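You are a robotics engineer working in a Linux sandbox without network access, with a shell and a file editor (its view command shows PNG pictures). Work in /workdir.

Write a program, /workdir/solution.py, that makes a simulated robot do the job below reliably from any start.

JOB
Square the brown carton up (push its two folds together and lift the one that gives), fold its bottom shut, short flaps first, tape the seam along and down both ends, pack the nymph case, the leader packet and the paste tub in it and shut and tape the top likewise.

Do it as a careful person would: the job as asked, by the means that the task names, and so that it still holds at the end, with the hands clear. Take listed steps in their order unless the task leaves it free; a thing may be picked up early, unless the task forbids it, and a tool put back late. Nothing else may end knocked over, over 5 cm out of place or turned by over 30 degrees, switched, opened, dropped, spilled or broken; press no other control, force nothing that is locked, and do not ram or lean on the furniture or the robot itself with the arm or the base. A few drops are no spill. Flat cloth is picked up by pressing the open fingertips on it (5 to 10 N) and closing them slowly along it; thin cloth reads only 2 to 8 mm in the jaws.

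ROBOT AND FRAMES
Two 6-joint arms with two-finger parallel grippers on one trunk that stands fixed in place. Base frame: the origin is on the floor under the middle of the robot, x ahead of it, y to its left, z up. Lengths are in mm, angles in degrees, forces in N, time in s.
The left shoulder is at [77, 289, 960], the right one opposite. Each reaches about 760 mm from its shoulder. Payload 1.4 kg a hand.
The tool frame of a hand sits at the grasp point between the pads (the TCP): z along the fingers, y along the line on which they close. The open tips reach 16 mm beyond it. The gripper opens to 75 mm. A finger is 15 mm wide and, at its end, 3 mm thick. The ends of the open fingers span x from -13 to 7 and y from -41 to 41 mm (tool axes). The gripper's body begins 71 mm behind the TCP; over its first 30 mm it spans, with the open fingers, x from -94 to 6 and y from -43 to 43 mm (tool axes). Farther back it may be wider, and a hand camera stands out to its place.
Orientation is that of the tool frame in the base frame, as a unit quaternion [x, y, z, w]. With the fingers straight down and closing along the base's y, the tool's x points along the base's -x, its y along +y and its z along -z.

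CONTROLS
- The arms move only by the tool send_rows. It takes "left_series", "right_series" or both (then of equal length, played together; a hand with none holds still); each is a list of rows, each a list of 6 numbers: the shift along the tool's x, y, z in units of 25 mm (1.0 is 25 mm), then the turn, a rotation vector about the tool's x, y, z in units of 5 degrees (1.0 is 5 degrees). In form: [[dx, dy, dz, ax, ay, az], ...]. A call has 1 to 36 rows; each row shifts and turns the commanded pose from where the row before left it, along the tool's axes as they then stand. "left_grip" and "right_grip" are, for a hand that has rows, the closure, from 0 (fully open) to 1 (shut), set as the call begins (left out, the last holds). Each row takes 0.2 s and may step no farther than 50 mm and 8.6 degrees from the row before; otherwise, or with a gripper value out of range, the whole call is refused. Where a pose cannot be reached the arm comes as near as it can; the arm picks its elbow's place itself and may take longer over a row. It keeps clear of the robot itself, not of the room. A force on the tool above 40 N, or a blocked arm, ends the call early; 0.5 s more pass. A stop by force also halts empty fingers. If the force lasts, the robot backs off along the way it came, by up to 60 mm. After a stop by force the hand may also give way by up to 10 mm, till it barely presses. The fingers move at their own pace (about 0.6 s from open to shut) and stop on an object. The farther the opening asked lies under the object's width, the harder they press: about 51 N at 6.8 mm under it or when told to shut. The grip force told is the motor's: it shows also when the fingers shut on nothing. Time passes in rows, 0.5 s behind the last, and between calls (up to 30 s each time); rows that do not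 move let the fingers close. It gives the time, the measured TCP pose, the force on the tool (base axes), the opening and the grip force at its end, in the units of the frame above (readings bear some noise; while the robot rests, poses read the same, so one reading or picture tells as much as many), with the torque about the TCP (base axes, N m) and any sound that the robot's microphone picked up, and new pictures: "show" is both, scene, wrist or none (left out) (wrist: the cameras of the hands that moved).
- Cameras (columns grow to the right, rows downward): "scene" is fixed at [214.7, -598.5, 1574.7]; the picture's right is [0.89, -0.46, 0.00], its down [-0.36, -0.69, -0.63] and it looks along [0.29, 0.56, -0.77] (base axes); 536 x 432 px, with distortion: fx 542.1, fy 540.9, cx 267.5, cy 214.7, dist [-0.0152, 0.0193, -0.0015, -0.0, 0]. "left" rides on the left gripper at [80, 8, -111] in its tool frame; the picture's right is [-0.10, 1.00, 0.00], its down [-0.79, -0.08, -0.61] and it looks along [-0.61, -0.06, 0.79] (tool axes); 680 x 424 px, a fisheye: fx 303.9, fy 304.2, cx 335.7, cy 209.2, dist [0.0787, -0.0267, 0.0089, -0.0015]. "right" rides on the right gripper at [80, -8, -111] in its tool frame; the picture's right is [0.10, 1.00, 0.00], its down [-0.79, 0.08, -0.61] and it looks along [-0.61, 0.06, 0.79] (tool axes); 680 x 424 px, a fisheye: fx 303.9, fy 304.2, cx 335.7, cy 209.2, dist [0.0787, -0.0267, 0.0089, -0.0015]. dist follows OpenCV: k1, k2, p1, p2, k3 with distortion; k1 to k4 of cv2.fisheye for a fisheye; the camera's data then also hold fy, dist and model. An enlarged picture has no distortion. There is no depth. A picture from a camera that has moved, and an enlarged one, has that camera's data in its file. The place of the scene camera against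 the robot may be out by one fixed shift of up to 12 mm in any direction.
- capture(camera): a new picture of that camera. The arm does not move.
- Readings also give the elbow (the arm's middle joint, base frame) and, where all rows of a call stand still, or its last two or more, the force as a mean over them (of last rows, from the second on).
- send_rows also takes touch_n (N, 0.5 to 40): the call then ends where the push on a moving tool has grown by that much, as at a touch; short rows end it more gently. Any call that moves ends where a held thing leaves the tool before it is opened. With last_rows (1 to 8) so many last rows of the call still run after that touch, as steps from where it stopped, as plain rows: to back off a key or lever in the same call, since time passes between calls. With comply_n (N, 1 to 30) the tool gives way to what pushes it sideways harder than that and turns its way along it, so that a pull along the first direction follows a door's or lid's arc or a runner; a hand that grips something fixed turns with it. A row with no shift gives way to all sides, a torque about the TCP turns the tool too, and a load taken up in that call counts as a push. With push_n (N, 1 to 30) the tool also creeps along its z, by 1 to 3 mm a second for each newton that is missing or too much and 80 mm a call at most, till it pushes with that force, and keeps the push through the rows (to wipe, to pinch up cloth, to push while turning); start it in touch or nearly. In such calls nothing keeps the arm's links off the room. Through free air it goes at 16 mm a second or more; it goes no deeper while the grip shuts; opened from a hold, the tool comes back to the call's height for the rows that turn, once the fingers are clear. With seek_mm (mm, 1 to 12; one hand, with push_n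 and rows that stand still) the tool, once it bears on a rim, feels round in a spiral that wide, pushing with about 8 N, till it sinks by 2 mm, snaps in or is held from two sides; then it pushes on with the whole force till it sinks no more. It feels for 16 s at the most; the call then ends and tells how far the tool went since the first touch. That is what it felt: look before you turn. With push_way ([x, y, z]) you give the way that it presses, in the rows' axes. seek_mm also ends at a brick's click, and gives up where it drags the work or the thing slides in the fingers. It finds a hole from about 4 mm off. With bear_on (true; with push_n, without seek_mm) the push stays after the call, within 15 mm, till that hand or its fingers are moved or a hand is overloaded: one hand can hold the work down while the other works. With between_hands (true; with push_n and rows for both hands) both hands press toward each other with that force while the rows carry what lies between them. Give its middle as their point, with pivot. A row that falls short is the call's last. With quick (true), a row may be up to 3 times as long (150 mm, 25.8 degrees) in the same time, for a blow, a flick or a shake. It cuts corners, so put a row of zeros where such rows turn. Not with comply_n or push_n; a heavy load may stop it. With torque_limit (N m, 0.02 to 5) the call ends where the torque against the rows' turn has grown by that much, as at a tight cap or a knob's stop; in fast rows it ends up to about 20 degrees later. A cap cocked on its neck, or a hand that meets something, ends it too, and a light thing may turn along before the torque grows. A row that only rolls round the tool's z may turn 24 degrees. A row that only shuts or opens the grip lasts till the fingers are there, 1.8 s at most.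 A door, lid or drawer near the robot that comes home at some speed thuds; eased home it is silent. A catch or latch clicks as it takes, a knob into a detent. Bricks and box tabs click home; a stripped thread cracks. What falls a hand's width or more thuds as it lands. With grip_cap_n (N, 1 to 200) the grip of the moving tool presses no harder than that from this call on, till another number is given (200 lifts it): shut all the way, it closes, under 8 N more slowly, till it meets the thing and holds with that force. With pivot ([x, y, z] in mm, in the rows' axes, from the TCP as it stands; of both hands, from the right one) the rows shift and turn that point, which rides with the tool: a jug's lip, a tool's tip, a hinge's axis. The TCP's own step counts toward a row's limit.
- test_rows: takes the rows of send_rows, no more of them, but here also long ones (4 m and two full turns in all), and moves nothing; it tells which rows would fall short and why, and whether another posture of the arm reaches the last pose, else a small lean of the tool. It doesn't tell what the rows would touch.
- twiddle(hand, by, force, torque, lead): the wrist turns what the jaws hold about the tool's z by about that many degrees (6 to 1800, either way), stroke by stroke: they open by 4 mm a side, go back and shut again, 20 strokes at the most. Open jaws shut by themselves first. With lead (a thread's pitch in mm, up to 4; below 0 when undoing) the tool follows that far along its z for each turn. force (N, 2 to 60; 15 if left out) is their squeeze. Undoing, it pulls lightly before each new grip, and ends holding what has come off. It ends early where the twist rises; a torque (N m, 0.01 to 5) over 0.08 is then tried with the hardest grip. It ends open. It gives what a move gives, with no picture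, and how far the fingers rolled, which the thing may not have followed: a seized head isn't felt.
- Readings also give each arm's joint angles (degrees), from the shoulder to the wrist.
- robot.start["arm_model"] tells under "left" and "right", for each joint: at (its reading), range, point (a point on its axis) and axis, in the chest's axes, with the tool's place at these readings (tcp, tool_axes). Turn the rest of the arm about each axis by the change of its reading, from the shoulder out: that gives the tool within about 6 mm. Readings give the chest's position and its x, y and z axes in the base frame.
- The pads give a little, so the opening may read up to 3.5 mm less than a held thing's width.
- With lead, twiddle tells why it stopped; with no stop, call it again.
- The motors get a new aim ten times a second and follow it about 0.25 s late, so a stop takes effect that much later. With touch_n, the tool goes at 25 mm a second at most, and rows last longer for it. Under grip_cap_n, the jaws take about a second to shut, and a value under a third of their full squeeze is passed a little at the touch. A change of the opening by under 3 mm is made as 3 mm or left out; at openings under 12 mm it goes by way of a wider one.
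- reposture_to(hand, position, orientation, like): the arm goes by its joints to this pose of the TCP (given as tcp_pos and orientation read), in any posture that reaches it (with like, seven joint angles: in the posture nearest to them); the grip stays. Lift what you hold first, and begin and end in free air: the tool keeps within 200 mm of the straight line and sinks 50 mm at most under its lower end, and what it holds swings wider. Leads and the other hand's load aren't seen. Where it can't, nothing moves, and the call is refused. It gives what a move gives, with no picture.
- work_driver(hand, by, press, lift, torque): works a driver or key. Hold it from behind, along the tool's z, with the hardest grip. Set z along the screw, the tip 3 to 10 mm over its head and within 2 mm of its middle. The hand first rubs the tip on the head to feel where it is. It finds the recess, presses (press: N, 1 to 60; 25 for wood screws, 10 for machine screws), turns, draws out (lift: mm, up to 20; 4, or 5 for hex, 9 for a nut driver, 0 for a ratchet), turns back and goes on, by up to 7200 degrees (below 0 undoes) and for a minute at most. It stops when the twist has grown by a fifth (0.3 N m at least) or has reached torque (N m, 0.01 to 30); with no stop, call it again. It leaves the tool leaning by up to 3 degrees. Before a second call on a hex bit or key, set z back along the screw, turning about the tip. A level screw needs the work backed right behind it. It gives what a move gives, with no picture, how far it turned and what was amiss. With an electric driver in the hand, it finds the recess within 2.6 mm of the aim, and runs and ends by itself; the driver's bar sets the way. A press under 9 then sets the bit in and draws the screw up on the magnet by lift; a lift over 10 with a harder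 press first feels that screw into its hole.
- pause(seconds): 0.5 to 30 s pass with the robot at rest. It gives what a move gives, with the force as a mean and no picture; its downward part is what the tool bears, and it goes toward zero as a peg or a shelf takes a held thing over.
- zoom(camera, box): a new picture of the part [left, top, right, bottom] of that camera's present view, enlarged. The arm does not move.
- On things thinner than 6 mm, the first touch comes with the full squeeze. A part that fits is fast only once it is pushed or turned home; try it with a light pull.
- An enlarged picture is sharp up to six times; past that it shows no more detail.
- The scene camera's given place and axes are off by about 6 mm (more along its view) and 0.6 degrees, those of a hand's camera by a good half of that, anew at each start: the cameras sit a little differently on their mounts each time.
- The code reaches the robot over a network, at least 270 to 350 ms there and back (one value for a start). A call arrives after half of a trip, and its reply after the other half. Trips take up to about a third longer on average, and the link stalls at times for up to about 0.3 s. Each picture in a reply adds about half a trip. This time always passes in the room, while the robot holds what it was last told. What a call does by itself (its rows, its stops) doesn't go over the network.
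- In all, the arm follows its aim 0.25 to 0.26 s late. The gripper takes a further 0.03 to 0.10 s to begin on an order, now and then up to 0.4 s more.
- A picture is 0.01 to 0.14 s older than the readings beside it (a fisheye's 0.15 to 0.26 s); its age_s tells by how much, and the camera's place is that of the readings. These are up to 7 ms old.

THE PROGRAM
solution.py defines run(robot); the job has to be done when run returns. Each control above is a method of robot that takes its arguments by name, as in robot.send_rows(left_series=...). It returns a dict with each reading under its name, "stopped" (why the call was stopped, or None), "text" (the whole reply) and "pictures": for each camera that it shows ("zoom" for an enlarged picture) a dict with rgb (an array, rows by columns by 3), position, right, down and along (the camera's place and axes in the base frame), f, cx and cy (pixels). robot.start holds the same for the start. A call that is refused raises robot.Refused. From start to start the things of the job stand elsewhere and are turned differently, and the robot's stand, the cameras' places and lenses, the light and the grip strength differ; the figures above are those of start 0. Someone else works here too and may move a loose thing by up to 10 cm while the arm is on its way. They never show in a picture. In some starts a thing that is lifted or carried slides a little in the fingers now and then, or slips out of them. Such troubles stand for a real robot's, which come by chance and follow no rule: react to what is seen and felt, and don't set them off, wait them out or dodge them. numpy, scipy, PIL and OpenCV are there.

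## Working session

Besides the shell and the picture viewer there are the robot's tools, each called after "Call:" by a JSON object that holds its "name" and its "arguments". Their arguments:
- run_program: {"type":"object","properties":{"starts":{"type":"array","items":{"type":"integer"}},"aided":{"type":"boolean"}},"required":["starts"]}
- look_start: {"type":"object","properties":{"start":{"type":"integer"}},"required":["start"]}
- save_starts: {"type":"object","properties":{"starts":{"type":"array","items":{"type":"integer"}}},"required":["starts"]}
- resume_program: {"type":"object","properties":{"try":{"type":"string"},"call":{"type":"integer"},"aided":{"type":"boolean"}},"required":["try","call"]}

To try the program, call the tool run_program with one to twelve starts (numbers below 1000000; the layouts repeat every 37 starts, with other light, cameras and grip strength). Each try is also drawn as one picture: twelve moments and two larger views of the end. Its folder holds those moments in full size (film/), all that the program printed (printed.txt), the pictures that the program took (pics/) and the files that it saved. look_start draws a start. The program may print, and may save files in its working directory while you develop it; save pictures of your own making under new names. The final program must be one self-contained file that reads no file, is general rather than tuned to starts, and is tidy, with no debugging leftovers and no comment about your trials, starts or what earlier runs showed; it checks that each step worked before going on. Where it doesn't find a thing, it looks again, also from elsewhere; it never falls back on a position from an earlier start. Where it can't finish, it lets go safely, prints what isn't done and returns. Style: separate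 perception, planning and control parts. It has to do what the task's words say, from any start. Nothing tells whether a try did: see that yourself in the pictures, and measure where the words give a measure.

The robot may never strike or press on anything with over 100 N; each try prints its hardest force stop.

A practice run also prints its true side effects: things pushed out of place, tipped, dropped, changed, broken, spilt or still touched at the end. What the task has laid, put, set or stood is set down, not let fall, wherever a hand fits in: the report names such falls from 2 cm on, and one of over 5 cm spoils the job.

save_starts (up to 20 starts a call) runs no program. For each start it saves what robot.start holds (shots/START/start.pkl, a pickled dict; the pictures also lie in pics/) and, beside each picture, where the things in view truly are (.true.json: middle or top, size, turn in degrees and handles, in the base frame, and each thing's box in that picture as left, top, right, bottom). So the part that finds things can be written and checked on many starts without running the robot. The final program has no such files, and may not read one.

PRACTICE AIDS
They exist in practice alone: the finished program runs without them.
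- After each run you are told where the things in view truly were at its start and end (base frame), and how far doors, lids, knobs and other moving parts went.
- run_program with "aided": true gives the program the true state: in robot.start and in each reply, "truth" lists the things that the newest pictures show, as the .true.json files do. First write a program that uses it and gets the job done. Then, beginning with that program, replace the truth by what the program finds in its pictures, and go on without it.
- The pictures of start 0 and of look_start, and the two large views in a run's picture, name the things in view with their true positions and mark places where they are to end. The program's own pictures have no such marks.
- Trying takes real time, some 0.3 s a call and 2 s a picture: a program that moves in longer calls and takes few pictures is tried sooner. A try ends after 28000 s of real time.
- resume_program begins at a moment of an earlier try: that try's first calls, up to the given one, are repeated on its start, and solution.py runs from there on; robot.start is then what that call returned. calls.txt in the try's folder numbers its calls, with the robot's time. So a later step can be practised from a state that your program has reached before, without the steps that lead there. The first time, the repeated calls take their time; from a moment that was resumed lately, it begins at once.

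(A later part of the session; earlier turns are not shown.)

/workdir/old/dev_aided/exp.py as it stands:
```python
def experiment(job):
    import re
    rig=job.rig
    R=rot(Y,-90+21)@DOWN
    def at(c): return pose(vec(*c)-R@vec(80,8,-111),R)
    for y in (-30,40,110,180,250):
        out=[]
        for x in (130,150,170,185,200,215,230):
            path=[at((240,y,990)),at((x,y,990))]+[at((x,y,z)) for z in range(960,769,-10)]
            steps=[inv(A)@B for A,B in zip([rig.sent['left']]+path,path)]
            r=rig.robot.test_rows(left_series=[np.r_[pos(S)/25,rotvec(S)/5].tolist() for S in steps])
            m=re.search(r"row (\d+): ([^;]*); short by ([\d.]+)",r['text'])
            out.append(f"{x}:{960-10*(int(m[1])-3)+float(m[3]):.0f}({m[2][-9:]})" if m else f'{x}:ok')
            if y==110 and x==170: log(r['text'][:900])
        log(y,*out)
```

```bash
cd /workdir; cat dev/plan.py
```

```text
# ---------------------------------------------------------------- planning: poses of the hands

def up(T, height):
    return shifted(T, Z * height)


def backed(T, distance):
    return T @ pose((0, 0, -distance))


def leaning(toward_x, toward_y, camera=180.0):
    """Fingers that point down and lean toward x and y; the camera rides at this heading."""
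    return from_rotvec(vec(toward_y, -toward_x, 0)) @ rot(Z, camera - 180) @ DOWN


def margin(hand, *poses):
    return min(joints(hand, T)[1] for T in poses)


def reachable(hand, T, wanted=6.0):
    """The pose leant about its fingertips, away from the shoulder, as far as the arm needs."""
    axis = np.cross(tip_of(T) - shoulder(hand), Z)
    best = T
    for lean in range(3, 40, 3):
        if margin(hand, best) >= wanted:
            break
        leant = tip_at(tip_of(T), rot(axis, lean) @ T[:3, :3])
        best = max(best, leant, key=lambda P: margin(hand, P))
    return best


def by_joints(hand, A, B):
    """A path on which the joints turn evenly and the tool does not dip below both ends."""
    a, b = joints(hand, A)[0], joints(hand, B)[0]
    path = [forward(hand, a + t * (b - a))[0] for t in np.linspace(0, 1, 9)[1:-1]]
    low = min(A[2, 3], B[2, 3])
    return [up(T, max(0.0, low - T[2, 3])) for T in path] + [B]


def dragging(hand, path, force=5.0):
    """Commands that press the fingertips down along a path and overcome the friction of what they drag."""
    ways = [np.zeros(3)] + [unit(tip_of(B) - tip_of(A) + 1e-6) for A, B in zip(path, path[1:])]
    return [pressing(hand, T, force * (0.55 * way - Z)) for T, way in zip(path, ways)]


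def watching(hand, target, bearing, slant, distance):
    """The pose that shows the target above the fingers, seen along this bearing and slant."""
    sight = rot(Z, bearing) @ vec(sin(slant), 0, -cos(slant))
    R = rot(Z, bearing) @ leaning(slant - 22, 0)
    poses = [reachable(hand, pose(target - d * sight - R @ vec(80, 8 * SIDE[hand], -111), R), 4)
             for d in np.arange(distance, 220, -25)]
    return next((T for T in poses if margin(hand, T) > 3), poses[0])


def viewpoints(hands, target):
    """A first and a second choice of poses from which to look at a target."""
    if len(hands) > 1:
        return [{h: watching(h, target, -SIDE[h] * 62, *how) for h in hands} for how in ((47, 385), (56, 420))]
    hand, = hands
    away = (target - shoulder(hand))[:2]
    slant, distance = (np.interp(np.linalg.norm(away), (250, 700), ends) for ends in ((25, 55), (320, 390)))
    return [{hand: watching(hand, target, heading(away) - SIDE[hand] * turn, slant, distance + more)}
            for turn, more in ((10, 0), (35, 50))]


def surveying(hand, x, y, bearing):
    return pose((x, SIDE[hand] * y, TABLE + 305), rot(Z, -SIDE[hand] * bearing) @ leaning(10, 0))


OVERVIEWS = (((330, 490, 70), (245, 430, 0), (280, 170, 25)),
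             ((300, 400, 0), (400, 300, 80), (250, 120, -20)))


def parked(hand):
    return surveying(hand, 280, 380, 0)


def work_spot(edge, back):
    """Where the carton is shut: well on the table, clear of what stands behind, in reach of both arms.

    The seam runs to the right of the right forearm, so that the tape gun passes it.
    """
    x = max(edge + 100, min(405, back - 210), 352)
    y = np.interp(x, (352, 448), (55, 22)) + np.clip(0.9 * (x + 210 - back), 0, 42)
    return vec(x, y, heading(vec(x, y, 0) - shoulder('right')) - 11.5)


# the flat carton

def slide_pose(hand, F, at):
    """Fingertips on the flat carton, at this point of it."""
    tip = apply(F, np.r_[at, 11])
    return reachable(hand, tip_at(tip, rot(Z, heading(tip - shoulder(hand))) @ leaning(30, 0)), 15)


def short_of(back, F, share):
    """The flat carton's pose, drawn back by this share of what it would run into the thing behind."""
    return shifted(F, -X * share * max(0.0, footprint(F, FLAT_SIZE)[:, 0].max() + 12 - back))


def fold_pose(hand, F, y, z):
    """Shut fingertips beside a fold of the flat carton."""
    return F @ tip_at(vec(0, y, z), leaning(0, -35 * SIDE[hand]))


def wall_pose(F, hinge, angle, radius=130.0):
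    """The right fingertips behind the wall that rises about this hinge."""
    return fold_pose('right', F, hinge[0] - radius * cos(angle), hinge[1] + radius * sin(angle))


def lying_tube(F):
    """The carton's frame once it is squared up where it lay flat."""
    return F @ pose((0, 35, HALF_SHORT + 2), np.column_stack([Y, -Z, -X]))


def upper_flap_grasp(bend):
    """The right hand's pinch on the lying tube's upper flap, which is bent up by so much."""
    hinge = pose((0, -68, LONG_HINGE))
    grasp = pose((-12, -68, 84), frame(vec(1, 0, -1), vec(-1, 0, -1)))
    return hinge @ pose(R=rot(X, bend)) @ inv(hinge) @ grasp


FLAP_ENTRY = pose((-22, -70, 115), upper_flap_grasp(42)[:3, :3])


# the flaps

def splay_pose(hand, C, y, z):
    """Fingertips inside a long flap."""
    R = rot(Y, -10 if hand == 'left' else -20) @ rot(X, -25 * SIDE[hand]) @ DOWN
    return reachable(hand, C @ tip_at(vec(-40, SIDE[hand] * y, z), R))


def short_pose(hand, C, angle, force=0.0, lift=0.0):
    """Fingertips on the outside of a short flap that is folded by this angle."""
    lean = np.interp(angle, (80, 125, 160), (-10, -5, -4 if hand == 'left' else 4))
    R = rot(Z, 180 * (hand == 'right')) @ leaning(lean, np.interp(angle, (80, 130), (-25, -22)), 90)
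    out = SIDE[hand] * X
    along, normal = Z * cos(angle) - out * sin(angle), out * cos(angle) + Z * sin(angle)
    tip = out * HALF_LONG + Z * (SHORT_HINGE + lift) + 43 * along + 8.5 * normal
    T = reachable(hand, C @ tip_at(tip, R), 8)
    return pressing(hand, T, -force * C[:3, :3] @ normal)


def ramp(C, side, slope, y, z, x, roll):
    """The right fingers' sloping backs laid across the carton, with their tips on this side."""
    back = unit(vec(0, -side, math.tan(math.radians(slope))))
    R = rot(back, roll) @ frame(back, Z) @ frame(vec(-cos(39), 0, -sin(39)), -Z).T
    return C @ pose(vec(x, side * y, z) - R @ vec(-10, 0, TIP), R)


def stretch(C):
    """How far the right arm has to reach for the carton, from 0 to 1."""
    return float(np.clip((C[0, 3] - 400) / 60, 0, 1))


def starting_pose(carton, end, angle, force=0.0, lift=0.0, inward=0.0):
    """The left fingers' backs on the free edge of the short flap at this end."""
    E = carton.pose @ placed(end * HALF_LONG, 0, 0, -90 * end - 0.8 * carton.shear) @ pose((0, -HALF_LONG, 0))
    y = HALF_LONG - FLAP * sin(angle) + BOARD * cos(angle)
    z = SHORT_HINGE + FLAP * cos(angle) + BOARD * sin(angle)
    slope = float(np.interp(angle, (-20, 0, 25, 70), (42, 28, 28, 8)))
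    T = ramp(E, 1, slope, y + 24 - inward, z + lift - 24 * math.tan(math.radians(slope)), 0, 15 * end)
    slant = float(np.interp(angle, (25, 55), (15, 0)))
    return pressing('left', T, -force * E[:3, :3] @ vec(0, sin(slant), cos(slant)), apply(E, (0, y, z)))


def long_pose(C, side, angle, force=0.0, lift=0.0, inward=0.0):
    """The right fingers' backs on the free edge of a long flap; the one on side -1 goes first."""
    y = HALF_SHORT - FLAP * sin(angle) + BOARD * cos(angle)
    z = LONG_HINGE + FLAP * cos(angle) + BOARD * sin(angle)
    if side < 0:
        x, level, least, roll = 0, (50, 88), np.interp(angle, (30, 75), (60, 85)), np.interp(angle, (30, 70), (-35, -22))
    else:
        x, level, least, roll = 30, (20, 50), 38, 35 + 8 * stretch(C)
    slope = float(np.interp(angle, (-25, 0, *level), (48, 30, 28, 2 + 2 * side)))
    reach = max(least, y + 24)
    T = ramp(C, side, slope, reach - inward, z + lift - (reach - y) * math.tan(math.radians(slope)), x, roll)
    slant = float(np.interp(angle, (25, 55), (18, 0)))
    push = -force * C[:3, :3] @ vec(0, side * sin(slant), cos(slant))
    return pressing('right', T, push, apply(C, (x, side * y, z)))


def hold_pose(C, z, reach, force=0.0):
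    """The right fingers across the far half of the seam, on both long flaps."""
    turned = C @ placed(50, 0, 0, stretch(C) * np.interp(reach, (-90, 18), (-14, 0)))
    T = ramp(turned, 1, 7, reach, z, 0, 20 + stretch(C) * np.interp(z, (67, 110), (0, 10)))
    return pressing('right', T, -force * Z, apply(C, (50, 0, SHUT_FACE)))


def steady_pose(C, lift=0.0, force=0.0):
    """The right fingertips on the taped seam, so near its middle that a push on the far end does not turn the carton."""
    T = ramp(C, 1, 16, -16, SHUT_FACE + lift, -20, 10)
    return pressing('right', T, -force * Z)


# moving the carton and turning it over

def sliding_pose(hand, C, force=0.0, clear=0.0, lift=0.0):
    """Fingertips on a long wall of the standing carton."""
    tip = vec(-15, SIDE[hand] * (74.5 + clear), 18 + lift)
    T = reachable(hand, C @ tip_at(tip, rot(Y, 10 if hand == 'left' else -30) @ rot(X, -38 * SIDE[hand]) @ DOWN))
    return pressing(hand, T, -SIDE[hand] * force * C[:3, 1])


def clamp_pose(hand, C, end, angle, force=0.0, clear=0.0):
    """Fingertips on a long wall while the carton is tipped over its far edge, which ends at end."""
    edge = blend(C @ pose((103, 0, TABLE - ON_FLAPS)), end, min(1, angle / 60))
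    lift = np.interp(angle, (0, 30, 50, 65, 72, 90), (0, 0, 15, 15, 0, -6))
    tip = Z * lift + rot(Y, angle) @ vec(-186, SIDE[hand] * (74.5 + clear), 136)
    pitch = 0.8 * (np.clip(angle, 30, 70) - 50) - (5 if hand == 'left' else 25)
    T = reachable(hand, edge @ tip_at(tip, rot(Y, pitch) @ rot(X, -38 * SIDE[hand]) @ DOWN))
    return pressing(hand, T, -SIDE[hand] * force * edge[:3, 1])


def righting(lying, C, t):
    """The carton's pose on its way from lying on an end wall to standing at C."""
    tilt, yaw = 90 * (1 - t), heading(lying[:3, 1]) - 90
    p = pos(lying) + t * (pos(C) - pos(lying))
    p[2] = TABLE + 103.5 * sin(tilt) + 50 * cos(tilt) + 22
    return pose(p, rot(Z, yaw + t * (heading(C[:3, 0]) - yaw)) @ rot(Y, -tilt))


def swung(lying, deg):
    """The lying carton turned about the edge of its left flap."""
    edge = pose(apply(lying, (0, 72, 94)))
    return edge @ pose(R=rot(Z, deg)) @ inv(edge) @ lying


def side_flap_grasp(lying, C):
    """The left hand's pinch on the side flap of the lying carton, as steep as the arm's reach allows."""
    def grasp(lean):
        return pose((20 + max(0, 18 - lean), 72, 94), rot(Y, lean) @ DOWN)

    def ease(lean):
        ends = lying @ backed(grasp(lean), 48), righting(lying, C, 1) @ backed(grasp(lean), 35)
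        return min(margin('left', *ends), 8) + 0.1 * lean

    return grasp(max(range(-12, 31, 3), key=ease))


# the tape gun

CARRY_GRASP = pose((-200, 33.5, -3), leaning(10, 0))
TAPING_GRASP = pose((-195, 33.5, -3), leaning(5, 0) @ rot(Z, 180))


def gun_ready(edge, back, home):
    """How the gun must lie, near its own place, for the left hand to take it with the camera toward the roller."""
    inward = max(0.0, 375 - apply(home, GUN_MIDDLE)[1])
    x = min(max(445, edge + 155) + 0.4 * inward, back - 105)
    return placed(x, 420 - inward, GUN_LEVEL, -62 - 0.12 * inward) @ pose(-GUN_MIDDLE)


def gun_way(back, A, B):
    """The lying gun's poses from A to B, just over the table and short of what stands behind."""
    def at(t):
        U = blend(A @ pose(GUN_MIDDLE), B @ pose(GUN_MIDDLE), t) @ pose(-GUN_MIDDLE)
        over = max(0.0, apply(U, GUN_OUTLINE)[:, 0].max() + 22 - back)
        return shifted(U, vec(-over * min(1, 5 * t, 5 - 5 * t), 0, 12))

    return [at(t) for t in np.linspace(0, 1, 11)]


def gun_move(back, A, B):
    """A grasp and the way along which it brings the gun from A to B, or as far as the wrist turns."""
    for share in (1, 0.75, 0.5, 0.3):
        way = gun_way(back, A, blend(A @ pose(GUN_MIDDLE), B @ pose(GUN_MIDDLE), share) @ pose(-GUN_MIDDLE))
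        for grasp in (CARRY_GRASP, TAPING_GRASP):
            if margin('left', *[U @ grasp for U in way], up(A @ grasp, 50), up(way[-1] @ grasp, 40)) > 3:
                return grasp, way
    return None, None


def gun_pose(C, roller, pitch):
    """The gun with its roller at this point of the carton and its handle raised by pitch ahead of it."""
    back, side = vec(-cos(pitch), 0, -sin(pitch)), vec(-sin(pitch), 0, cos(pitch))
    return C @ pose(roller, np.column_stack([back, side, np.cross(back, side)]))


def taping_pose(C, roller, pitch, push=(0, 0)):
    """The left hand's command for that, bearing the gun and pushing along the carton's x and z."""
    U = gun_pose(C, roller, pitch)
    loads = [(GUN_WEIGHT * Z, apply(U, (-130, 48, 0))), (C[:3, :3] @ vec(push[0], 0, push[1]), pos(U))]
    return loaded('left', U @ TAPING_GRASP, loads)


# the contents

# name: (grasp point off the middle, y of the fingers in the carton, side of the camera, z of the foot)
STOWAGE = {CASE: (34, 42, 1, -44), PACKET: (16, -43, -1, -17), TUB: (0, 43, 1, -17)}
GRIP_DEPTH = 16.0
GRASP_REACH = 470.0


def item_grasps(name, offset):
    """Upright grasps across an item, in its frame."""
    tip = vec(-offset, 0, SIZE[name][2] / 2 - GRIP_DEPTH)
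    return [pose(R=rot(Z, a)) @ tip_at(tip, DOWN) for a in range(0, 360, 15 if name == TUB else 180)]


def item_grasp(name, A, offset):
    """The grasp that suits the right arm best, or None if the item is out of its reach."""
    def ease(T):
        return min(margin('right', T, up(T, 60)), 25) - 0.02 * abs(joints('right', T)[0][5])

    best = max((A @ T for T in item_grasps(name, offset)), key=ease)
    return best if margin('right', best, up(best, 60)) > 3 else None


def drag_pose(name, A, way, lift=0.0):
    """The right fingertips on top of an item, behind its middle so that it does not tip as it is drawn this way."""
    tip = pos(A) - 0.2 * SIZE[name][1] * unit(way) + Z * (SIZE[name][2] / 2 + lift)
    return reachable('right', tip_at(tip, rot(Z, heading(tip - shoulder('right'))) @ leaning(35, 0)), 12)


def drag_way(name, A, room):
    """The shift that brings a far item within the arm's grasp along the roomiest way."""
    outline, inward = footprint(A, SIZE[name]), heading(shoulder('right') - pos(A))
    options = []
    for turn in range(-75, 76, 15):
        crowding = 0.0
        for length in range(40, 300, 20):
            v = rot(Z, inward + turn) @ X * length
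            crowding += 0.2 * max(0.0, 15 - room(outline + v[:2])) ** 2
            radius = np.linalg.norm((pos(A) + v - shoulder('right'))[:2])
            far = radius > GRASP_REACH
            options.append((-crowding - 0.2 * length - 0.3 * abs(turn) - far * (100 + radius / 2), tuple(v)))
            if not far:
                break
    return vec(*max(options)[1])


def free_place(name, A, grasp, room):
    """The best place to set a held item down, filling up from the far right, and the room round it."""
    best = -np.inf, A, 0.0
    for radius in range(250, 460, 20):
        for azimuth in range(-39, 24, 3):
            p = shoulder('right') + rot(Z, azimuth) @ X * radius
            for turn in (0, -45, 45):
                B = placed(p[0], p[1], A[2, 3], azimuth + turn + heading(A[:3, 0]) - heading((A @ grasp)[:3, 0]) + 180)
                free = min(room(footprint(B, SIZE[name])), 30)
                score = free - 0.08 * azimuth - 0.02 * abs(turn) - 0.01 * abs(radius - 360)
                if score > best[0] and margin('right', B @ grasp, up(B @ grasp, 80)) > 10:
                    best = score, B, free
    return best[1:]


def stowing_pose(name, C, z):
    """The right hand over an item's place in the carton, with its fingertips at height z."""
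    _, y, camera, _ = STOWAGE[name]
    y *= np.interp(z, (30, 150), (1, 0.6))
    return reachable('right', C @ tip_at(vec(0, y, z), leaning(0, 0, 90 * camera)), 3)


def footprint(T, size):
    """Points that cover a thing's outline on the table."""
    grid = [np.linspace(-s / 2, s / 2, int(s / 20) + 2) for s in size[:2]]
    return apply(T, [(x, y, 0) for x in grid[0] for y in grid[1]])[:, :2]


def distance(a, b):
    return float(np.sqrt(((a[:, None] - b[None]) ** 2).sum(2).min()))
```

```bash
cd /workdir; cat dev/rig.py dev/things.py dev/shapes.py dev/exp.py dev/main.py
```

```text
# ---------------------------------------------------------------- control: moving the arms

class Stuck(Exception):
    """A step could not be done."""


class Dropped(Stuck):
    """A thing has left the fingers."""


class RanOff(Stuck):
    """A tool has left the face that it pressed on."""


class Rig:
    """Moves the arms along paths of absolute poses, trimmed for the sag of the soft joints."""

    def __init__(self, robot):
        self.robot = robot
        self.last = robot.start
        self.calibration = Calibration()
        self.sent = {h: self.reading(h) for h in HANDS}
        self.trim = {h: np.eye(4) for h in HANDS}
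        self.heard = ''

    def reading(self, hand):
        R = Rotation.from_quat(self.last[hand + '_orientation']).as_matrix()
        return pose(self.last[hand + '_tcp_pos'], R)

    def true_pose(self, hand):
        return self.calibration.corrected(hand, self.reading(hand))

    def pose(self, hand):
        """The true place with the read orientation, as the joints' ranges leave no room to correct that."""
        return pose(pos(self.true_pose(hand)), self.reading(hand)[:3, :3])

    def width(self, hand):
        return self.last[hand + '_gripper_width']

    def tip(self, hand, T):
        """Where the fingertips are in the frame T."""
        return apply(inv(T), tip_of(self.pose(hand)))

    def trimmed(self, hand, T):
        return pose(pos(T) + pos(self.trim[hand]), self.trim[hand][:3, :3] @ T[:3, :3])

    def aim(self, hand):
        """The pose last asked of the hand."""
        T, trim = self.sent[hand], self.trim[hand]
        return pose(pos(T) - pos(trim), trim[:3, :3].T @ T[:3, :3])

    def note(self, reply):
        self.last = reply
        self.heard += str(reply.get('heard', ''))

    def listen(self):
        """The sounds since the last time."""
        heard, self.heard = self.heard, ''
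        return heard

    def view(self, hand):
        reply = self.robot.capture(camera=hand)
        spy_view(self, hand, reply)  #DEV
        return View(reply['pictures'][hand], self.reading(hand), hand, self.width(hand), self.calibration)

    def wait(self, seconds):
        self.note(self.robot.pause(seconds=seconds))

    def send(self, paths, grips=None, **options):
        """Plays one row for each commanded pose; returns why it stopped, if it did."""
        args = {h + '_grip': float(g) for h, g in (grips or {}).items()}
        for hand, path in paths.items():
            steps = [inv(A) @ B for A, B in zip([self.sent[hand]] + path, path)]
            args[hand + '_series'] = [np.r_[pos(S) / 25, rotvec(S) / 5].tolist() for S in steps]
        lag = {h: pos(self.pose(h)) - pos(self.sent[h]) for h in paths}
        self.note(self.robot.send_rows(**args, **options))
        stopped = self.last['stopped'] or next((k for k in self.last if 'out of reach' in k), None)
        for hand, path in paths.items():
            if 'is now the measured one' in (stopped or ''):
                self.sent[hand] = self.reading(hand)
            elif stopped:
                path = [self.sent[hand]] + path
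                fine = [blend(A, B, t) for A, B in zip(path, path[1:]) for t in np.linspace(0, 1, 11)]
                here = shifted(self.pose(hand), -lag[hand])
                self.sent[hand] = min(fine, key=lambda T: np.hypot(*gap(T, here)))
            else:
                self.sent[hand] = path[-1]
        trace(self, paths)  #DEV
        arrived = all(np.hypot(*gap(self.sent[h], path[-1])) < 9 for h, path in paths.items())
        return None if arrived and not self.last['stopped'] else stopped

    def follow(self, paths, grips=None, step=35.0, turn=8.0, **options):
        """Moves the hands together through their lists of poses."""
        paths = {h: [self.trimmed(h, T) for T in path] for h, path in paths.items()}
        rows = {h: [] for h in paths}
        before = {h: self.sent[h] for h in paths}
        for k in range(max(map(len, paths.values()))):
            goal = {h: path[min(k, len(path) - 1)] for h, path in paths.items()}
            gaps = [gap(before[h], goal[h]) for h in paths]
            n = max(1, math.ceil(max(max(d / step, a / turn) for d, a in gaps)))
            for h in paths:
                rows[h] += [blend(before[h], goal[h], (i + 1) / n) for i in range(n)]
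            before = goal
        for i in range(0, len(next(iter(rows.values()))), 36):
            stopped = self.send({h: r[i:i + 36] for h, r in rows.items()}, grips, **options)
            if stopped:
                return stopped
        return None

    def move(self, goals, grips=None, **options):
        return self.follow({h: [T] for h, T in goals.items()}, grips, **options)

    def travel(self, goals, grips=None, **options):
        """Moves through free air by the joints, so that none of them runs into its limit."""
        goals = {h: reachable(h, T, 4) for h, T in goals.items()}
        if not self.follow({h: by_joints(h, self.aim(h), T) for h, T in goals.items()}, grips, **options):
            return
        for hand, T in goals.items():
            if gap(self.aim(hand), T)[0] > 25:
                self.lift(hand, 50)
                self.go(hand, *by_joints(hand, self.aim(hand), T), **options)
                if gap(self.aim(hand), T)[0] > 25:
                    raise Stuck(f'the way of the {hand} hand is blocked')

    def go(self, hand, *path, grip=None, **options):
        return self.follow({hand: list(path)}, None if grip is None else {hand: grip}, **options)

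    def nudge(self, hand, v, **options):
        return self.go(hand, shifted(self.aim(hand), v), **options)

    def lift(self, hand, height, **options):
        return self.go(hand, reachable(hand, up(self.aim(hand), height), 4), **options)

    def settle(self, goals, within=2.0, tries=2, **options):
        """Goes to poses in free air and trims the commands till the readings agree."""
        if any(np.hypot(*gap(self.aim(h), T)) > 0.5 for h, T in goals.items()):
            if self.move(goals, **options):
                return False
        for _ in range(tries):
            off = {h: T for h, T in goals.items()
                   if np.hypot(*gap(self.pose(h), T)) > within and np.linalg.norm(self.last[h + '_force']) < 10}
            if not off:
                break
            for h in off:
                here, sent = self.pose(h), self.sent[h]
                lead = pose(np.clip(pos(sent) - pos(here), -30, 30), sent[:3, :3] @ here[:3, :3].T)
                self.trim[h] = blend(self.trim[h], lead, 0.9)
            self.move(off)
        return True

    def drag(self, paths, corrections=0):
        """Draws a thing along under the fingertips; each correction makes up what the readings fall short."""
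        for hand, path in paths.items():
            self.touch(hand, pos(path[0]) - 8 * Z - pos(self.aim(hand)))
            paths[hand] = [up(T, np.clip(self.aim(hand)[2, 3] - path[0][2, 3], -8, 8)) for T in path]
        self.follow({h: dragging(h, path) for h, path in paths.items()}, step=10)
        for _ in range(corrections):
            short = {h: (tip_of(path[-1]) - tip_of(self.pose(h))) * (1, 1, 0) for h, path in paths.items()}
            if max(map(np.linalg.norm, short.values())) > 6:
                self.move({h: shifted(self.aim(h), short[h]) for h in paths}, step=8)
        ends = {h: path[-1] if corrections else shifted(path[-1], (pos(self.pose(h)) - pos(path[-1])) * (1, 1, 0)) for h, path in paths.items()}
        self.follow({h: [up(T, 8), up(T, 90)] for h, T in ends.items()}, step=20)

    def touch(self, hand, v, newtons=3.0):
        """Moves by v at most, till the hand meets something."""
        return bool(self.nudge(hand, v, step=10, touch_n=newtons))

    def grip(self, hand, closure, newtons=200):
        self.send({hand: [self.sent[hand]]}, {hand: closure}, grip_cap_n=newtons)
        return self.width(hand)

    def pinching(self, hand):
        """Tells whether there is one layer of board between the shut fingers."""
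        return 1.0 < self.width(hand) < 2 * BOARD

# ---------------------------------------------------------------- the things of the job

TABLE = 730.0

# The carton's frame lies in the middle of its walls: x along the seam, z to the end being worked on.
HALF_LONG, HALF_SHORT, BOARD, FLAP = 100.0, 70.0, 3.5, 70.0
SHORT_HINGE, LONG_HINGE = 42.0, 46.0
SHUT_FACE = LONG_HINGE + BOARD
ON_FLAPS, ON_BOTTOM = TABLE + LONG_HINGE + FLAP, TABLE + 48
# The flat carton's frame lies under its middle: the bottom flaps point along -x, the folds lie on y.
FOLD = HALF_LONG + HALF_SHORT
FLAT_SIZE = (2 * (LONG_HINGE + FLAP), 2 * FOLD, 11.0)

# The gun's frame lies in its roller: x from the handle to the roller, z along the roller's axis.
ROLLER, ROLLER_HALF = 12.0, 25.0
ON_WALL, ON_TOP = HALF_LONG + BOARD + ROLLER, SHUT_FACE + ROLLER
GUN_LEVEL = TABLE + 29
GUN_MIDDLE = vec(-141.5, 50.5, 0)
TAPE_ROLL = vec(-107.5, 60, 0)
GUN_WEIGHT = 5.0
ROLL_RADIUS = 54.0
GUN_OUTLINE = np.array([(x + r * cos(a), y + r * sin(a), 0) for a in range(0, 360, 30)
                        for x, y, r in ((0, 0, ROLLER), (-45, 25, 25), (*TAPE_ROLL[:2], ROLL_RADIUS))]
                       + [(u, v, 0) for u in range(-295, -160, 20) for v in (22, 45)])

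CASE, PACKET, TUB = 'nymph case', 'leader packet', 'paste tub'
SIZE = {CASE: (96.0, 56.0, 26.0), PACKET: (80.0, 52.0, 28.0), TUB: (45.0, 45.0, 32.0)}


# What a hand's camera sees of its own gripper, in the tool frame; a finger's y counts from its pad.
FINGER = [(x, y, z) for x, depth, z in ((7, 2, 16), (-13, 2, 16), (7, 23, -56), (7, 23, -75), (-60, 23, -71)) for y in (0, depth)]
PALM = [(x, y, z) for x in (-90, 6) for y in range(-42, 43, 14) for z in (-71, -100)]
# ---------------------------------------------------------------- perception: how the things look
# A shape is a pair: an array of flat four-cornered faces, and the tint of each.

def patch(xs, ys, z, tint):
    return vec([(xs[i], ys[j], z) for i, j in ((0, 0), (1, 0), (1, 1), (0, 1))]), [tint]


def disc(ring, z, tint):
    n = len(ring)
    return vec(*[[(*ring[i], z) for i in (k, k + 1, n - 2 - k, n - 1 - k)] for k in range(n // 2 - 1)]), [tint] * (n // 2 - 1)


def band(ring, zs, tint):
    sides = zip(ring, np.roll(ring, -1, 0))
    return vec(*[[(*a, zs[0]), (*b, zs[0]), (*b, zs[1]), (*a, zs[1])] for a, b in sides]), [tint] * len(ring)


def circle(centre, radius, n=14):
    return vec(*centre[:2]) + radius * (1 + 3.3 / n ** 2) * vec(*[(cos(a), sin(a)) for a in np.arange(n) * 360 / n])


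def rectangle(xs, ys):
    return patch(xs, ys, 0, PLAIN)[0][0, :, :2]


def together(*shapes):
    return np.vstack([faces for faces, _ in shapes]), np.concatenate([tint for _, tint in shapes])


def prism(ring, zs, tint):
    return together(disc(ring, zs[1], tint), band(ring, zs, tint))


def block(size, tint):
    x, y, z = np.outer(size, (-0.5, 0.5))
    return prism(rectangle(x, y), z, tint)


FLAT, GUN = 'flat carton', 'tape gun'
SLOT = HALF_LONG - HALF_SHORT
LOOKS = {
    FLAT: together(patch((-116, 116), (-FOLD, FOLD), 10, CARD),
                   *[patch((44 * s, 116 * s), (SLOT - 2.2, SLOT + 2.2), 10.3, DARK) for s in (1, -1)]),
    GUN: together(prism(rectangle((-295, -173), (22.5, 44.5)), (-15, 15), RED),
                  prism(circle(TAPE_ROLL, ROLL_RADIUS), (-24, 24), AMBER),
                  disc(circle(TAPE_ROLL, 37), 25, RED),
                  disc(circle((0, 0), ROLLER, 8), ROLLER_HALF, DARK)),
    CASE: together(block((94, 54, 26), ORANGE), patch((-43, 43), (-13, 24), 13.3, WHITE)),
    PACKET: block(SIZE[PACKET], TEAL),
    TUB: together(prism(circle((0, 0), 22.5), (8, 16), YELLOW), band(circle((0, 0), 21.5), (-16, 8), PLAIN))}
TAPE_RUN = vec((-50, -4.3), *[(12.5 * cos(a), 12.5 * sin(a)) for a in range(-99, 46, 24)])
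ROLLER_LOOK = together(prism(circle((0, 0), ROLLER), (-26.5, 26.5), DARK), [part[:-1] for part in band(TAPE_RUN, (-24, 24), AMBER)])
LEVEL = {FLAT: TABLE, GUN: GUN_LEVEL, **{name: TABLE + size[2] / 2 for name, size in SIZE.items()}}
MIDDLE = collections.defaultdict(lambda: np.zeros(3), {GUN: GUN_MIDDLE})


class Carton(collections.namedtuple('Carton', 'pose shear shorts longs legs', defaults=(0.0, (0.0, 0.0), (0.0, 0.0), 0.0))):
    """The squared carton. Its flaps' angles are listed +x, -x and +y, -y; legs is that of the other end's."""

    def offset(self):
        """How far the shear shifts the middle of the -y wall along x."""
        return -HALF_SHORT * sin(self.shear)

    def standing(self):
        return self.pose[2, 2] > 0.5

    def shut(self):
        return min(self.longs) > 78

    def params(self):
        return vec(*self.pose[:2, 3], 0, self.shear, *self.shorts, *self.longs)

    def changed(self, params):
        P = pose((*params[:2], self.pose[2, 3]), rot(Z, params[2]) @ self.pose[:3, :3])
        return Carton(P, params[3], tuple(params[4:6]), tuple(params[6:8]), self.legs)

    def shape(self):
        """The outer faces of the four flaps, the four walls and the other end's flaps."""
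        across = vec(sin(self.shear), cos(self.shear), 0)
        sides = [(s * HALF_LONG * X, s * np.cross(across, Z), HALF_SHORT * across, SHORT_HINGE) for s in (1, -1)]
        sides += [(s * HALF_SHORT * across, s * Y, HALF_LONG * X, LONG_HINGE) for s in (1, -1)]
        flaps, walls, legs = [], [], []
        for (middle, out, half, hinge), angle in zip(sides, self.shorts + self.longs):
            roots = []
            for end, a, faces in ((Z, angle, flaps), (-Z, self.legs, legs)):
                root = middle + BOARD * out + end * (hinge + BOARD * sin(a))
                edge = root + FLAP * (end * cos(a) - out * sin(a)) - BOARD * out * (1 - cos(a))
                faces.append([root - half, root + half, edge + half, edge - half])
                roots.append(root)
            wide = half + BOARD * unit(half)
            walls.append([roots[1] - wide, roots[1] + wide, roots[0] + wide, roots[0] - wide])
        return apply(self.pose, flaps + walls + legs), np.full(12, CARD)
def experiment(job):
    rig=job.rig; name=CASE
    rig.calibration.mean[13:20]=(0,0,0,3,2,-3,-2)
    def peek(tag=''):
        r=rig.robot.capture(camera='scene'); dump('skip'); t={t['name']:t for t in r.get('truth',[])}.get(name)
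        if t is None: r=rig.robot.capture(camera='right'); dump('skip'); t={t['name']:t for t in r.get('truth',[])}.get(name)
        log('>>',tag,t and (I(t['centre']),t['yaw']),'tip',I(tip_of(rig.pose('right'))),'lean',round(math.degrees(math.acos(-rig.pose('right')[2,2]))),'F',I(rig.last['right_force']))
        return t
    c=vec(733,-157,743)
    for roll,lean,sign,grip in ((0,30,1,1),(0,30,-1,1),(40,30,1,1),(40,30,-1,1),(0,30,1,0.8),(0,30,-1,0.8),(-60,30,1,1),(-60,30,-1,1)):
        def P(t,lift=0):
            tip=c+vec(5*sign-25*t*sign,0,13+lift)
            return reachable('right',tip_at(tip,rot(Z,heading(tip-shoulder('right')))@leaning(lean,0,180+roll)),4)
        rig.travel({'right':P(0,40)},{'right':grip}); rig.settle({'right':P(0,15)},tries=2)
        path=[P(t) for t in (0,.5,1)]
        for k,T in enumerate(dragging('right',path,7)):
            rig.go('right',T,step=10)
            if k!=1: t=peek(f'{roll} {sign} {grip} {k}')
        rig.go('right',P(1,8),P(1,40))
        if t: c=vec(*t['centre'])
def run(robot):
    import traceback, zlib
    job=Job(robot); steps=job.steps(); first=0
    if STATE:
        S=pickle.loads(zlib.decompress(bytes.fromhex(STATE))); first=S['k']
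        job.rig.sent,job.rig.trim=S['sent'],S['trim']; job.gun.home,job.gun.ready=S.get('home'),S.get('ready')
        if 'cal' in S: job.rig.calibration.mean,job.rig.calibration.covariance=S['cal']
        for k,v in S['bench'].items(): setattr(job.bench,k,v)
        if job.bench.carton is not None: job.bench.carton=Carton(*job.bench.carton)
        if 'ground' in S: job.bench.ground=Ground.__new__(Ground); job.bench.ground.__dict__=dict(S['ground'],clearance=np.float32(S['ground']['clearance']),mat=np.float32(S['ground']['mat']))
    if 'experiment' in globals(): steps[first]=('exp',lambda: experiment(job))
    for k,(name,step) in list(enumerate(steps))[first:LAST]:
        b=job.bench
        if k:
            job.rig.wait(0.5)
            dump('state',dict(k=k,clock=job.rig.last['clock'],sent=job.rig.sent,trim=job.rig.trim,home=job.gun.home,ready=job.gun.ready,cal=(job.rig.calibration.mean,job.rig.calibration.covariance),
                 ground=dict(b.ground.__dict__,clearance=np.int8(b.ground.clearance.clip(-40,40)),mat=np.int8(b.ground.mat)),bench=dict(flat=b.flat,gun=b.gun,carton=None if b.carton is None else tuple(b.carton),spot=b.spot,items=b.items)))
        log('==',k,name)
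        try: step()
        except Exception as e: log('!!',traceback.format_exc()[-600:]); print('failed',name,e); break
    else: log('== done')
    if LAST>8: job.withdraw()
```

```bash
cd /workdir; cat dev/cam.py dev/eyes.py
```

```text
# ---------------------------------------------------------------- perception: the hands' cameras

PLAIN, CARD, RED, AMBER, ORANGE, TEAL, YELLOW, WHITE, DARK, WOOD, GREEN, GLARE = range(12)


def rising(x, low, high):
    return np.clip((x - low) / (high - low), 0, 1)


def blurred(image, sigma):
    return cv2.GaussianBlur(image, (0, 0), sigma)


def tints(rgb, light, u, v):
    """How well each pixel fits each tint; light is its log brightness, u and v the log ratios red/green and green/blue."""
    grey = rising(np.hypot(u, v), 0.3, 0.15)
    rules = {PLAIN: [0 * u],
             CARD: [rising(v - u, -0.02, 0.08), rising(u, -0.08, 0.02), rising(v, 0.08, 0.16)],
             RED: [rising(u - v, 0.17, 0.4)],
             AMBER: [rising(v - u, 0.1, 0.3), rising(u, 0.15, 0.25)],
             ORANGE: [rising(u, 0.36, 0.48), rising(v, 0.2, 0.35)],
             TEAL: [rising(u, -0.1, -0.25), rising(v - u * 0.08, 0.1, 0.04)],
             YELLOW: [rising(v - 2 * u, 0.1, 0.3), rising(u, -0.1, -0.03), rising(rgb[..., 0], 60, 95)],
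             WHITE: [grey, rising(light, 4.6, 4.9)],
             DARK: [rising(light, 4.45, 4.1)],
             WOOD: [rising(v - 1.3 * u, 0.04, -0.02), rising(u, 0.1, 0.17), rising(u, 0.5, 0.42)],
             GREEN: [rising(u, -0.15, -0.3)],
             GLARE: [rising(rgb[..., 0], 200, 235), rising(rgb[..., 1], 225, 245)]}
    fits = np.array([np.min(rules[k], axis=0) for k in sorted(rules)], np.float32)
    for k in (YELLOW, TEAL):
        fits[k] = np.maximum(fits[k], fits[GLARE] * cv2.dilate(fits[k], np.ones((61, 61))))
    return fits


class Calibration:
    """What the pictures have shown of the readings' errors.

    Each arm has six joint offsets, a sag, and a turn and a shift of the camera on its mount. The offsets turn
    the tool but hardly shift it where it points down ahead of the shoulder.
    """

    def __init__(self):
        self.zeroed = {h: jacobian(h, pose((400, 300 * SIDE[h], 800), DOWN)) * vec(0, 0, 0, 1, 1, 1)[:, None] for h in HANDS}
        spread = vec(0.6, 0.7, 0.6, 2.9, 1.7, 1.8, 3.5, 0.4, 0.4, 0.4, 2.5, 2.5, 3.5)
        self.mean, self.untaught = np.tile(-3.0 * (np.arange(13) == 6), 2), np.diag(np.tile(spread, 2) ** 2)
        self.covariance = self.untaught

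    def effect(self, hand, T, camera=None):
        """The matrix that gives the turn and the shift of a tool or its camera."""
        mount = np.zeros((6, 6))
        if camera is not None:
            axes = camera[:3, :3]
            mount = np.block([[axes, 0 * axes], [np.radians(np.cross(axes.T, pos(T) - pos(camera)).T), axes]])
        own = np.column_stack([jacobian(hand, T) - self.zeroed[hand], np.eye(6)[5], mount])
        return np.hstack([own * (h == hand) for h in HANDS])

    def corrected(self, hand, T):
        """Where the tool truly is when it is read at T."""
        turn, shift = np.split(self.effect(hand, T) @ self.mean, 2)
        return pose(pos(T) + shift, from_rotvec(turn) @ T[:3, :3])

    def expect(self, views):
        """The mean and the covariance of these views' errors."""
        effect = np.vstack([view.effect for view in views])
        play = np.diag(np.tile(vec(0.45, 0.45, 0.45, 2, 2, 2) ** 2, len(views)))
        return effect @ self.mean, effect @ self.covariance @ effect.T + play

    def learn(self, views, errors, covariance):
        expected, scatter = self.expect(views)
        gain = self.covariance @ np.vstack([view.effect for view in views]).T @ np.linalg.inv(scatter)
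        self.mean = self.mean + gain @ (errors - expected)
        self.covariance = 0.99 * (self.covariance - gain @ (scatter - covariance) @ gain.T) + 0.01 * self.untaught


class View:
    """A picture of a hand's fisheye camera. Its error is a turn about the tool point and a shift."""

    def __init__(self, picture, tcp, hand, width, calibration):
        self.tcp, self.hand, self.calibration = tcp, hand, calibration
        axes = np.column_stack([picture[k] for k in ('right', 'down', 'along')])
        self.camera = pose(picture['position'], Rotation.from_matrix(axes).as_matrix())
        self.focal = vec(picture['f'], picture['fy'])
        self.centre = vec(picture['cx'], picture['cy'])
        self.lens = np.r_[np.asarray(picture['dist'], float)[::-1], 1.0]
        rgb = blurred(np.asarray(picture['rgb'], np.float32), 0.9)
        logs = np.log(rgb + 10)
        light, u, v = logs.mean(2), logs[..., 0] - logs[..., 1], logs[..., 1] - logs[..., 2]
        self.colour = np.dstack([light, 2.5 * (v - u), u + v])
        self.tints = tints(rgb, light, blurred(u, 0.8), blurred(v, 0.8))
        self.clear = self.unhidden(width)
        self.mesh = 8 * np.argwhere(self.clear[::8, ::8])[:, ::-1]
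        self.mesh_rays = self.rays(self.mesh, np.eye(4))
        self.effect = calibration.effect(hand, tcp, self.camera)
        self.rgb = picture['rgb']  #DEV
        self.id = len(SEEN) - 1  #DEV

    def corrected(self, error=None):
        """The camera's pose with this error, or else with the one that the calibration expects."""
        error = self.effect @ self.calibration.mean if error is None else error
        about = pose(pos(self.tcp))
        return about @ pose(error[3:], from_rotvec(error[:3])) @ inv(about) @ self.camera

    def project(self, points, camera):
        p = apply(inv(camera), points)
        across = np.hypot(p[..., 0], p[..., 1]) + 1e-9
        angle = np.minimum(np.arctan2(across, p[..., 2]), 1.6)
        return p[..., :2] * (angle * np.polyval(self.lens, angle ** 2) / across)[..., None] * self.focal + self.centre

    def rays(self, pixels, camera):
        q = (np.asarray(pixels, float) - self.centre) / self.focal
        radius = np.linalg.norm(q, axis=-1, keepdims=True) + 1e-9
        angles = np.linspace(0, 1.6, 400)
        angle = np.interp(radius, angles * np.polyval(self.lens, angles ** 2), angles)
        ways = np.concatenate([q / radius * np.sin(angle), np.cos(angle)], axis=-1)
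        return ways @ camera[:3, :3].T

    def unhidden(self, width):
        """The pixels that lie inside the lens's circle and beside the gripper."""
        clear = np.zeros(self.colour.shape[:2], np.uint8)
        cv2.circle(clear, tuple(int(c) for c in self.centre), 335, 1, -1)
        finger = [(x, width / 2 + y, z) for x, y, z in FINGER]
        for solid in (finger, finger * vec(1, -1, 1), PALM):
            outline = cv2.convexHull(self.project(apply(self.tcp, solid), self.camera).astype(np.int32))
            cv2.fillConvexPoly(clear, outline, 0)
        return cv2.erode(clear, np.ones((9, 9)), borderValue=0)

    def sees(self, pixels):
        column, row = np.moveaxis(np.rint(pixels).astype(int), -1, 0)
        return self.clear[row.clip(0, self.clear.shape[0] - 1), column.clip(0, self.clear.shape[1] - 1)] > 0
# ---------------------------------------------------------------- perception: finding the things

CELL = 5.0
GRID = np.stack(np.meshgrid(np.arange(150, 900, CELL), np.arange(-720, 800, CELL), indexing='ij'), -1)


def from_above(view, layers, height):
    """Layers of a picture laid onto a level plane, and how sharply the camera sees each cell of it."""
    camera, points = view.corrected(), np.dstack([GRID, np.full(GRID.shape[:2], height)])
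    pixels = view.project(points, camera)
    steep = (camera[2, 3] - height) / np.linalg.norm(points - pos(camera), axis=2)
    return [sampled(layer, pixels)[..., 0] for layer in layers], view.sees(pixels) * (steep > 0.33) * steep ** 3


def stencils(name, yaw):
    """For each tint of a thing, a filter that answers to its top view."""
    faces, tint = LOOKS[name]
    corners = apply(pose(R=rot(Z, yaw)), faces - MIDDLE[name])[..., 1::-1] / CELL
    half = int(np.abs(corners).max()) + 8
    drawn = np.full((2 * half + 1,) * 2, PLAIN, np.uint8)
    for k in np.argsort(faces[..., 2].mean(1)):
        cv2.fillConvexPoly(drawn, np.rint(corners[k] + half).astype(np.int32), int(tint[k]))
    masks = {k: np.float32(drawn == k) for k in sorted(set(tint) - {PLAIN, DARK})}
    filters = {k: mask - 0.8 * blurred(mask, 4) for k, mask in masks.items()}
    return {k: f / np.abs(f).sum() / len(filters) for k, f in filters.items()}


def candidates(views, name, count):
    """The places and turns at which a thing's colours fit best in any one view."""
    best, turn = np.full(GRID.shape[:2], -1.0), np.zeros(GRID.shape[:2])
    filters = {yaw: stencils(name, yaw) for yaw in range(0, 15 if name == TUB else 360, 15)}
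    for view in views:
        maps, sharp = from_above(view, view.tints[list(filters[0])], LEVEL[name] + LOOKS[name][0][..., 2].max() - 2)
        maps = [np.float32((m - 0.3) * (sharp > 0)) for m in maps]
        for yaw, group in filters.items():
            answer = sum(cv2.filter2D(m, -1, f, borderType=cv2.BORDER_CONSTANT) for m, f in zip(maps, group.values()))
            turn, best = np.where(answer > best, yaw, turn), np.maximum(answer, best)
    found = []
    for _ in range(count):
        cell = np.unravel_index(best.argmax(), best.shape)
        found.append((*GRID[cell], turn[cell]))
        best[np.linalg.norm(GRID - GRID[cell], axis=2) < 55] = -1
    return found


def lying(name, params):
    return placed(*params[:2], LEVEL[name], params[2]) @ pose(-MIDDLE[name])


def fit_lying(views, name, guess):
    """The best fit of a lying thing near a guess of its x, y and yaw."""
    faces, tint = LOOKS[name]
    point = vec(*guess[:2], LEVEL[name])
    views = sorted(views, key=lambda v: np.linalg.norm(pos(v.camera) - point))
    views = views[:1] + [v for v in views[1:] if np.linalg.norm(pos(v.camera) - point) < 650]
    spread, turns = ((40, 40, 0.01), [0]) if name == TUB else ((40, 40, 20), (-21, -14, -7, 0, 7, 14, 21))
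    fits = [Fit(views, lambda p: (apply(lying(name, p), faces), tint), vec(*guess) + Z * flip, spread)
            for flip in ((0, 180) if name in (FLAT, CASE) else (0,))]
    for fit in fits:
        fit.search(30, 30, turns).refine()
    fits.sort(key=lambda fit: -fit.score)
    fits[0].lead = fits[0].score - fits[-1].score  #DEV
    return fits[0]


def convincing(fit, name):
    coloured = fit.filled() > {GUN: 0.4, CASE: 0.5, TUB: 0.72}.get(name, 0.62) and (name != TUB or fit.filled(RED) < 0.015)
    return coloured and fit.share > 0.78 and fit.doubt()[:2].max() < 25 and fit.doubt()[2] < 5


def find(views, name, guess=None):
    """The pose of a thing that lies on the table, or None."""
    fits = []
    if guess is not None:
        fits = [fit_lying(views, name, (*apply(guess, MIDDLE[name])[:2], heading(guess[:3, 0])))]
    if not any(convincing(fit, name) for fit in fits):
        fits = [fit_lying(views, name, place) for place in candidates(views, name, 3)]
    FITS[:] = fits  #DEV
    best = max((fit for fit in fits if convincing(fit, name)), key=lambda fit: fit.score * fit.share, default=None)
    if best is None:
        return None
    best.teach()
    return lying(name, best.params)


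def shadowed(view, things):
    """The cells of the table that these things, given by name and pose, hide from a view."""
    hidden, eye = np.zeros(GRID.shape[:2], np.uint8), pos(view.corrected())
    for name, T in things.items():
        rays = apply(T, LOOKS[name][0]).reshape(-1, 3) - eye
        cells = ((eye + rays * (TABLE - eye[2]) / rays[:, 2:])[:, :2] - GRID[0, 0]) / CELL
        cv2.fillConvexPoly(hidden, cv2.convexHull(np.rint(cells[:, ::-1]).astype(np.int32)), 1)
    return cv2.dilate(hidden, np.ones((5, 5))) > 0


class Ground:
    """The table without the loose things: its near edge, the foot of what stands behind, its bare parts and its mat."""

    def __init__(self, views, loose):
        bare, mat, steps, weight = 0.0, 0.0, 0.0, 1e-3
        for view in views:
            warmth = view.colour[..., 0] + 2.5 * view.colour[..., 2] - view.colour[..., 1]
            (wood, green, glare, warmth), sharp = from_above(view, (*view.tints[[WOOD, GREEN, GLARE]], warmth), TABLE)
            hidden = shadowed(view, loose)
            trust = sharp * np.where(hidden, 0.04, 1 - 0.95 * glare)
            bare, weight = bare + trust * np.where(hidden, 1, np.maximum(wood, green)), weight + trust
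            mat = mat + trust * ~hidden * green
            whole = cv2.erode(np.float32(sharp * ~hidden), np.ones((5, 1)))
            steps = steps + whole * np.clip(np.roll(warmth, -1, 0) - np.roll(warmth, 1, 0), -0.5, 0.5)
        xs, ys = GRID[:, 0, 0], GRID[0, :, 1]
        steps = steps[:, np.abs(ys) < 400].sum(1) / weight[:, np.abs(ys) < 400].sum(1)
        self.edge = xs[np.argmax(steps * (xs > 195) * (xs < 450))]
        free = cv2.medianBlur(np.uint8(bare / weight > 0.5), 5) * (GRID[..., 0] > self.edge)
        _, parts, sizes, _ = cv2.connectedComponentsWithStats(cv2.morphologyEx(free, cv2.MORPH_OPEN, np.ones((3, 3))))
        free = np.uint8(parts == 1 + np.argmax(sizes[1:, cv2.CC_STAT_AREA]))
        behind = (free == 0) & (GRID[..., 0] > self.edge + 200) | (GRID[..., 0] == xs[-1])
        self.back = np.percentile(xs[behind.argmax(0)][(ys > -100) & (ys < 350)], 30) - CELL
        _, parts, sizes, _ = cv2.connectedComponentsWithStats(1 - free)
        free[sizes[parts, cv2.CC_STAT_AREA] < 12] = 1
        self.clearance = CELL * (cv2.distanceTransform(free, cv2.DIST_L2, 5) - cv2.distanceTransform(1 - free, cv2.DIST_L2, 5))
        self.mat = np.float32(cv2.medianBlur(np.uint8(mat / weight > 0.5), 7))

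    def room(self, points):
        """How far these points all lie from what is not bare table."""
        return float(sampled(self.clearance, (points - GRID[0, 0])[:, ::-1] / CELL).min())

    def on_mat(self, points):
        return sampled(self.mat, (points - GRID[0, 0])[:, ::-1] / CELL).max() > 0.3


def carton_fit(views, guess, spread):
    return Fit(views, lambda params: guess.changed(params).shape(), guess.params(), spread)


def tape_seen(views, carton):
    """The share of the near end, the seam and the far end that shows tape; NaN for a part that is hidden."""
    wall, shares = HALF_LONG + BOARD, []
    ends = [vec(*[(s * wall, 0, SHUT_FACE - z) for z in range(9, 30, 4)]) for s in (-1, 1)]
    for line, out in ((ends[0], -X), (vec(*[(x, 0, SHUT_FACE) for x in range(-90, 91, 6)]), Z), (ends[1], X)):
        points = apply(carton.pose, line[:, None] + np.outer((-8, 8, -40, 40), Y))
        contrast = np.full(len(line), np.nan)
        for view in views:
            camera = view.corrected()
            pixels = view.project(points, camera)
            hue = sampled(blurred(view.colour[..., 1:], 1.0), pixels)
            differs = np.linalg.norm(hue[:, :2, None] - hue[:, None, 2:], axis=3).min((1, 2))
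            facing = unit(pos(camera) - points.mean((0, 1))) @ carton.pose[:3, :3] @ out > 0.2
            contrast = np.fmax(contrast, np.where(view.sees(pixels).all(1) & facing, differs, np.nan))
        shown = contrast[~np.isnan(contrast)]
        CONTRAST.append(np.round(np.percentile(shown, (10, 90)), 2) if len(shown) else None)  #DEV
        shares.append((shown > 0.2).mean() if len(shown) > len(line) / 2 else np.nan)
    return vec(*shares)


def fit_carton(views, guess):
    """The squared carton near a guess, or None."""
    FITS[:] = []  #DEV
    for reach, turn in ((40, 15), (120, 45)):
        fit = carton_fit(views, guess, (reach, reach, turn, 8, 5, 5, 5, 5))
        fit.search(reach, 20, np.arange(-turn, turn + 1, 5)).refine((9, 6, 4))
        taped = guess.shut() and tape_seen(views, guess.changed(fit.params))[1] > 0.7
        for _ in range(0 if taped else 3):
            moves = [fit.scan(4 + flap, np.arange(-36, 121 if flap < 2 else 91, 6.0), CARD) for flap in (2, 3, 0, 1)]
            fit.refine((6, 4, 3))
            if max(moves) < 15:
                break
        if taped or guess.changed(fit.params).shut():
            fit.fix(slice(4, 8), (98, 98, 90, 90)).refine((4, 3))
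        FITS.append(fit)  #DEV
        if fit.share > 0.72 and fit.filled() > 0.55:
            fit.teach()
            return guess.changed(fit.params)
    return None


def follow_carton(view, carton):
    """The carton, which has hardly moved, in a view from close by, and the fit that found it; or None twice."""
    fit = carton_fit([view], carton, (7, 7, 2.5, 1, 0.01, 0.01, 0.01, 0.01)).search(10, 10, (-4, 0, 4)).refine((6, 4, 3))
    FITS[:] = [fit]  #DEV
    return (carton.changed(fit.params), fit) if fit.share > 0.6 else (None, None)


def find_roller(fit, U, resting):
    """Where the roller of the gun near U is, in the view of a fit of the carton; its height is known if it is resting."""
    faces, tint = ROLLER_LOOK
    roller = Fit(fit.views, lambda p: (apply(pose(p, U[:3, :3]), faces), tint), pos(U), (18, 15, 2 if resting else 10))
    roller.errors, roller.expected, roller.scatter = fit.errors, fit.errors.ravel(), 0.01 * np.eye(6)
    roller.search(32, 8, [0] if resting else (-12, 0, 12)).refine((12, 9, 6, 4))
    FITS[:] = [roller]  #DEV
    return roller.params if roller.share > 0.62 and roller.score > 100 else None
```

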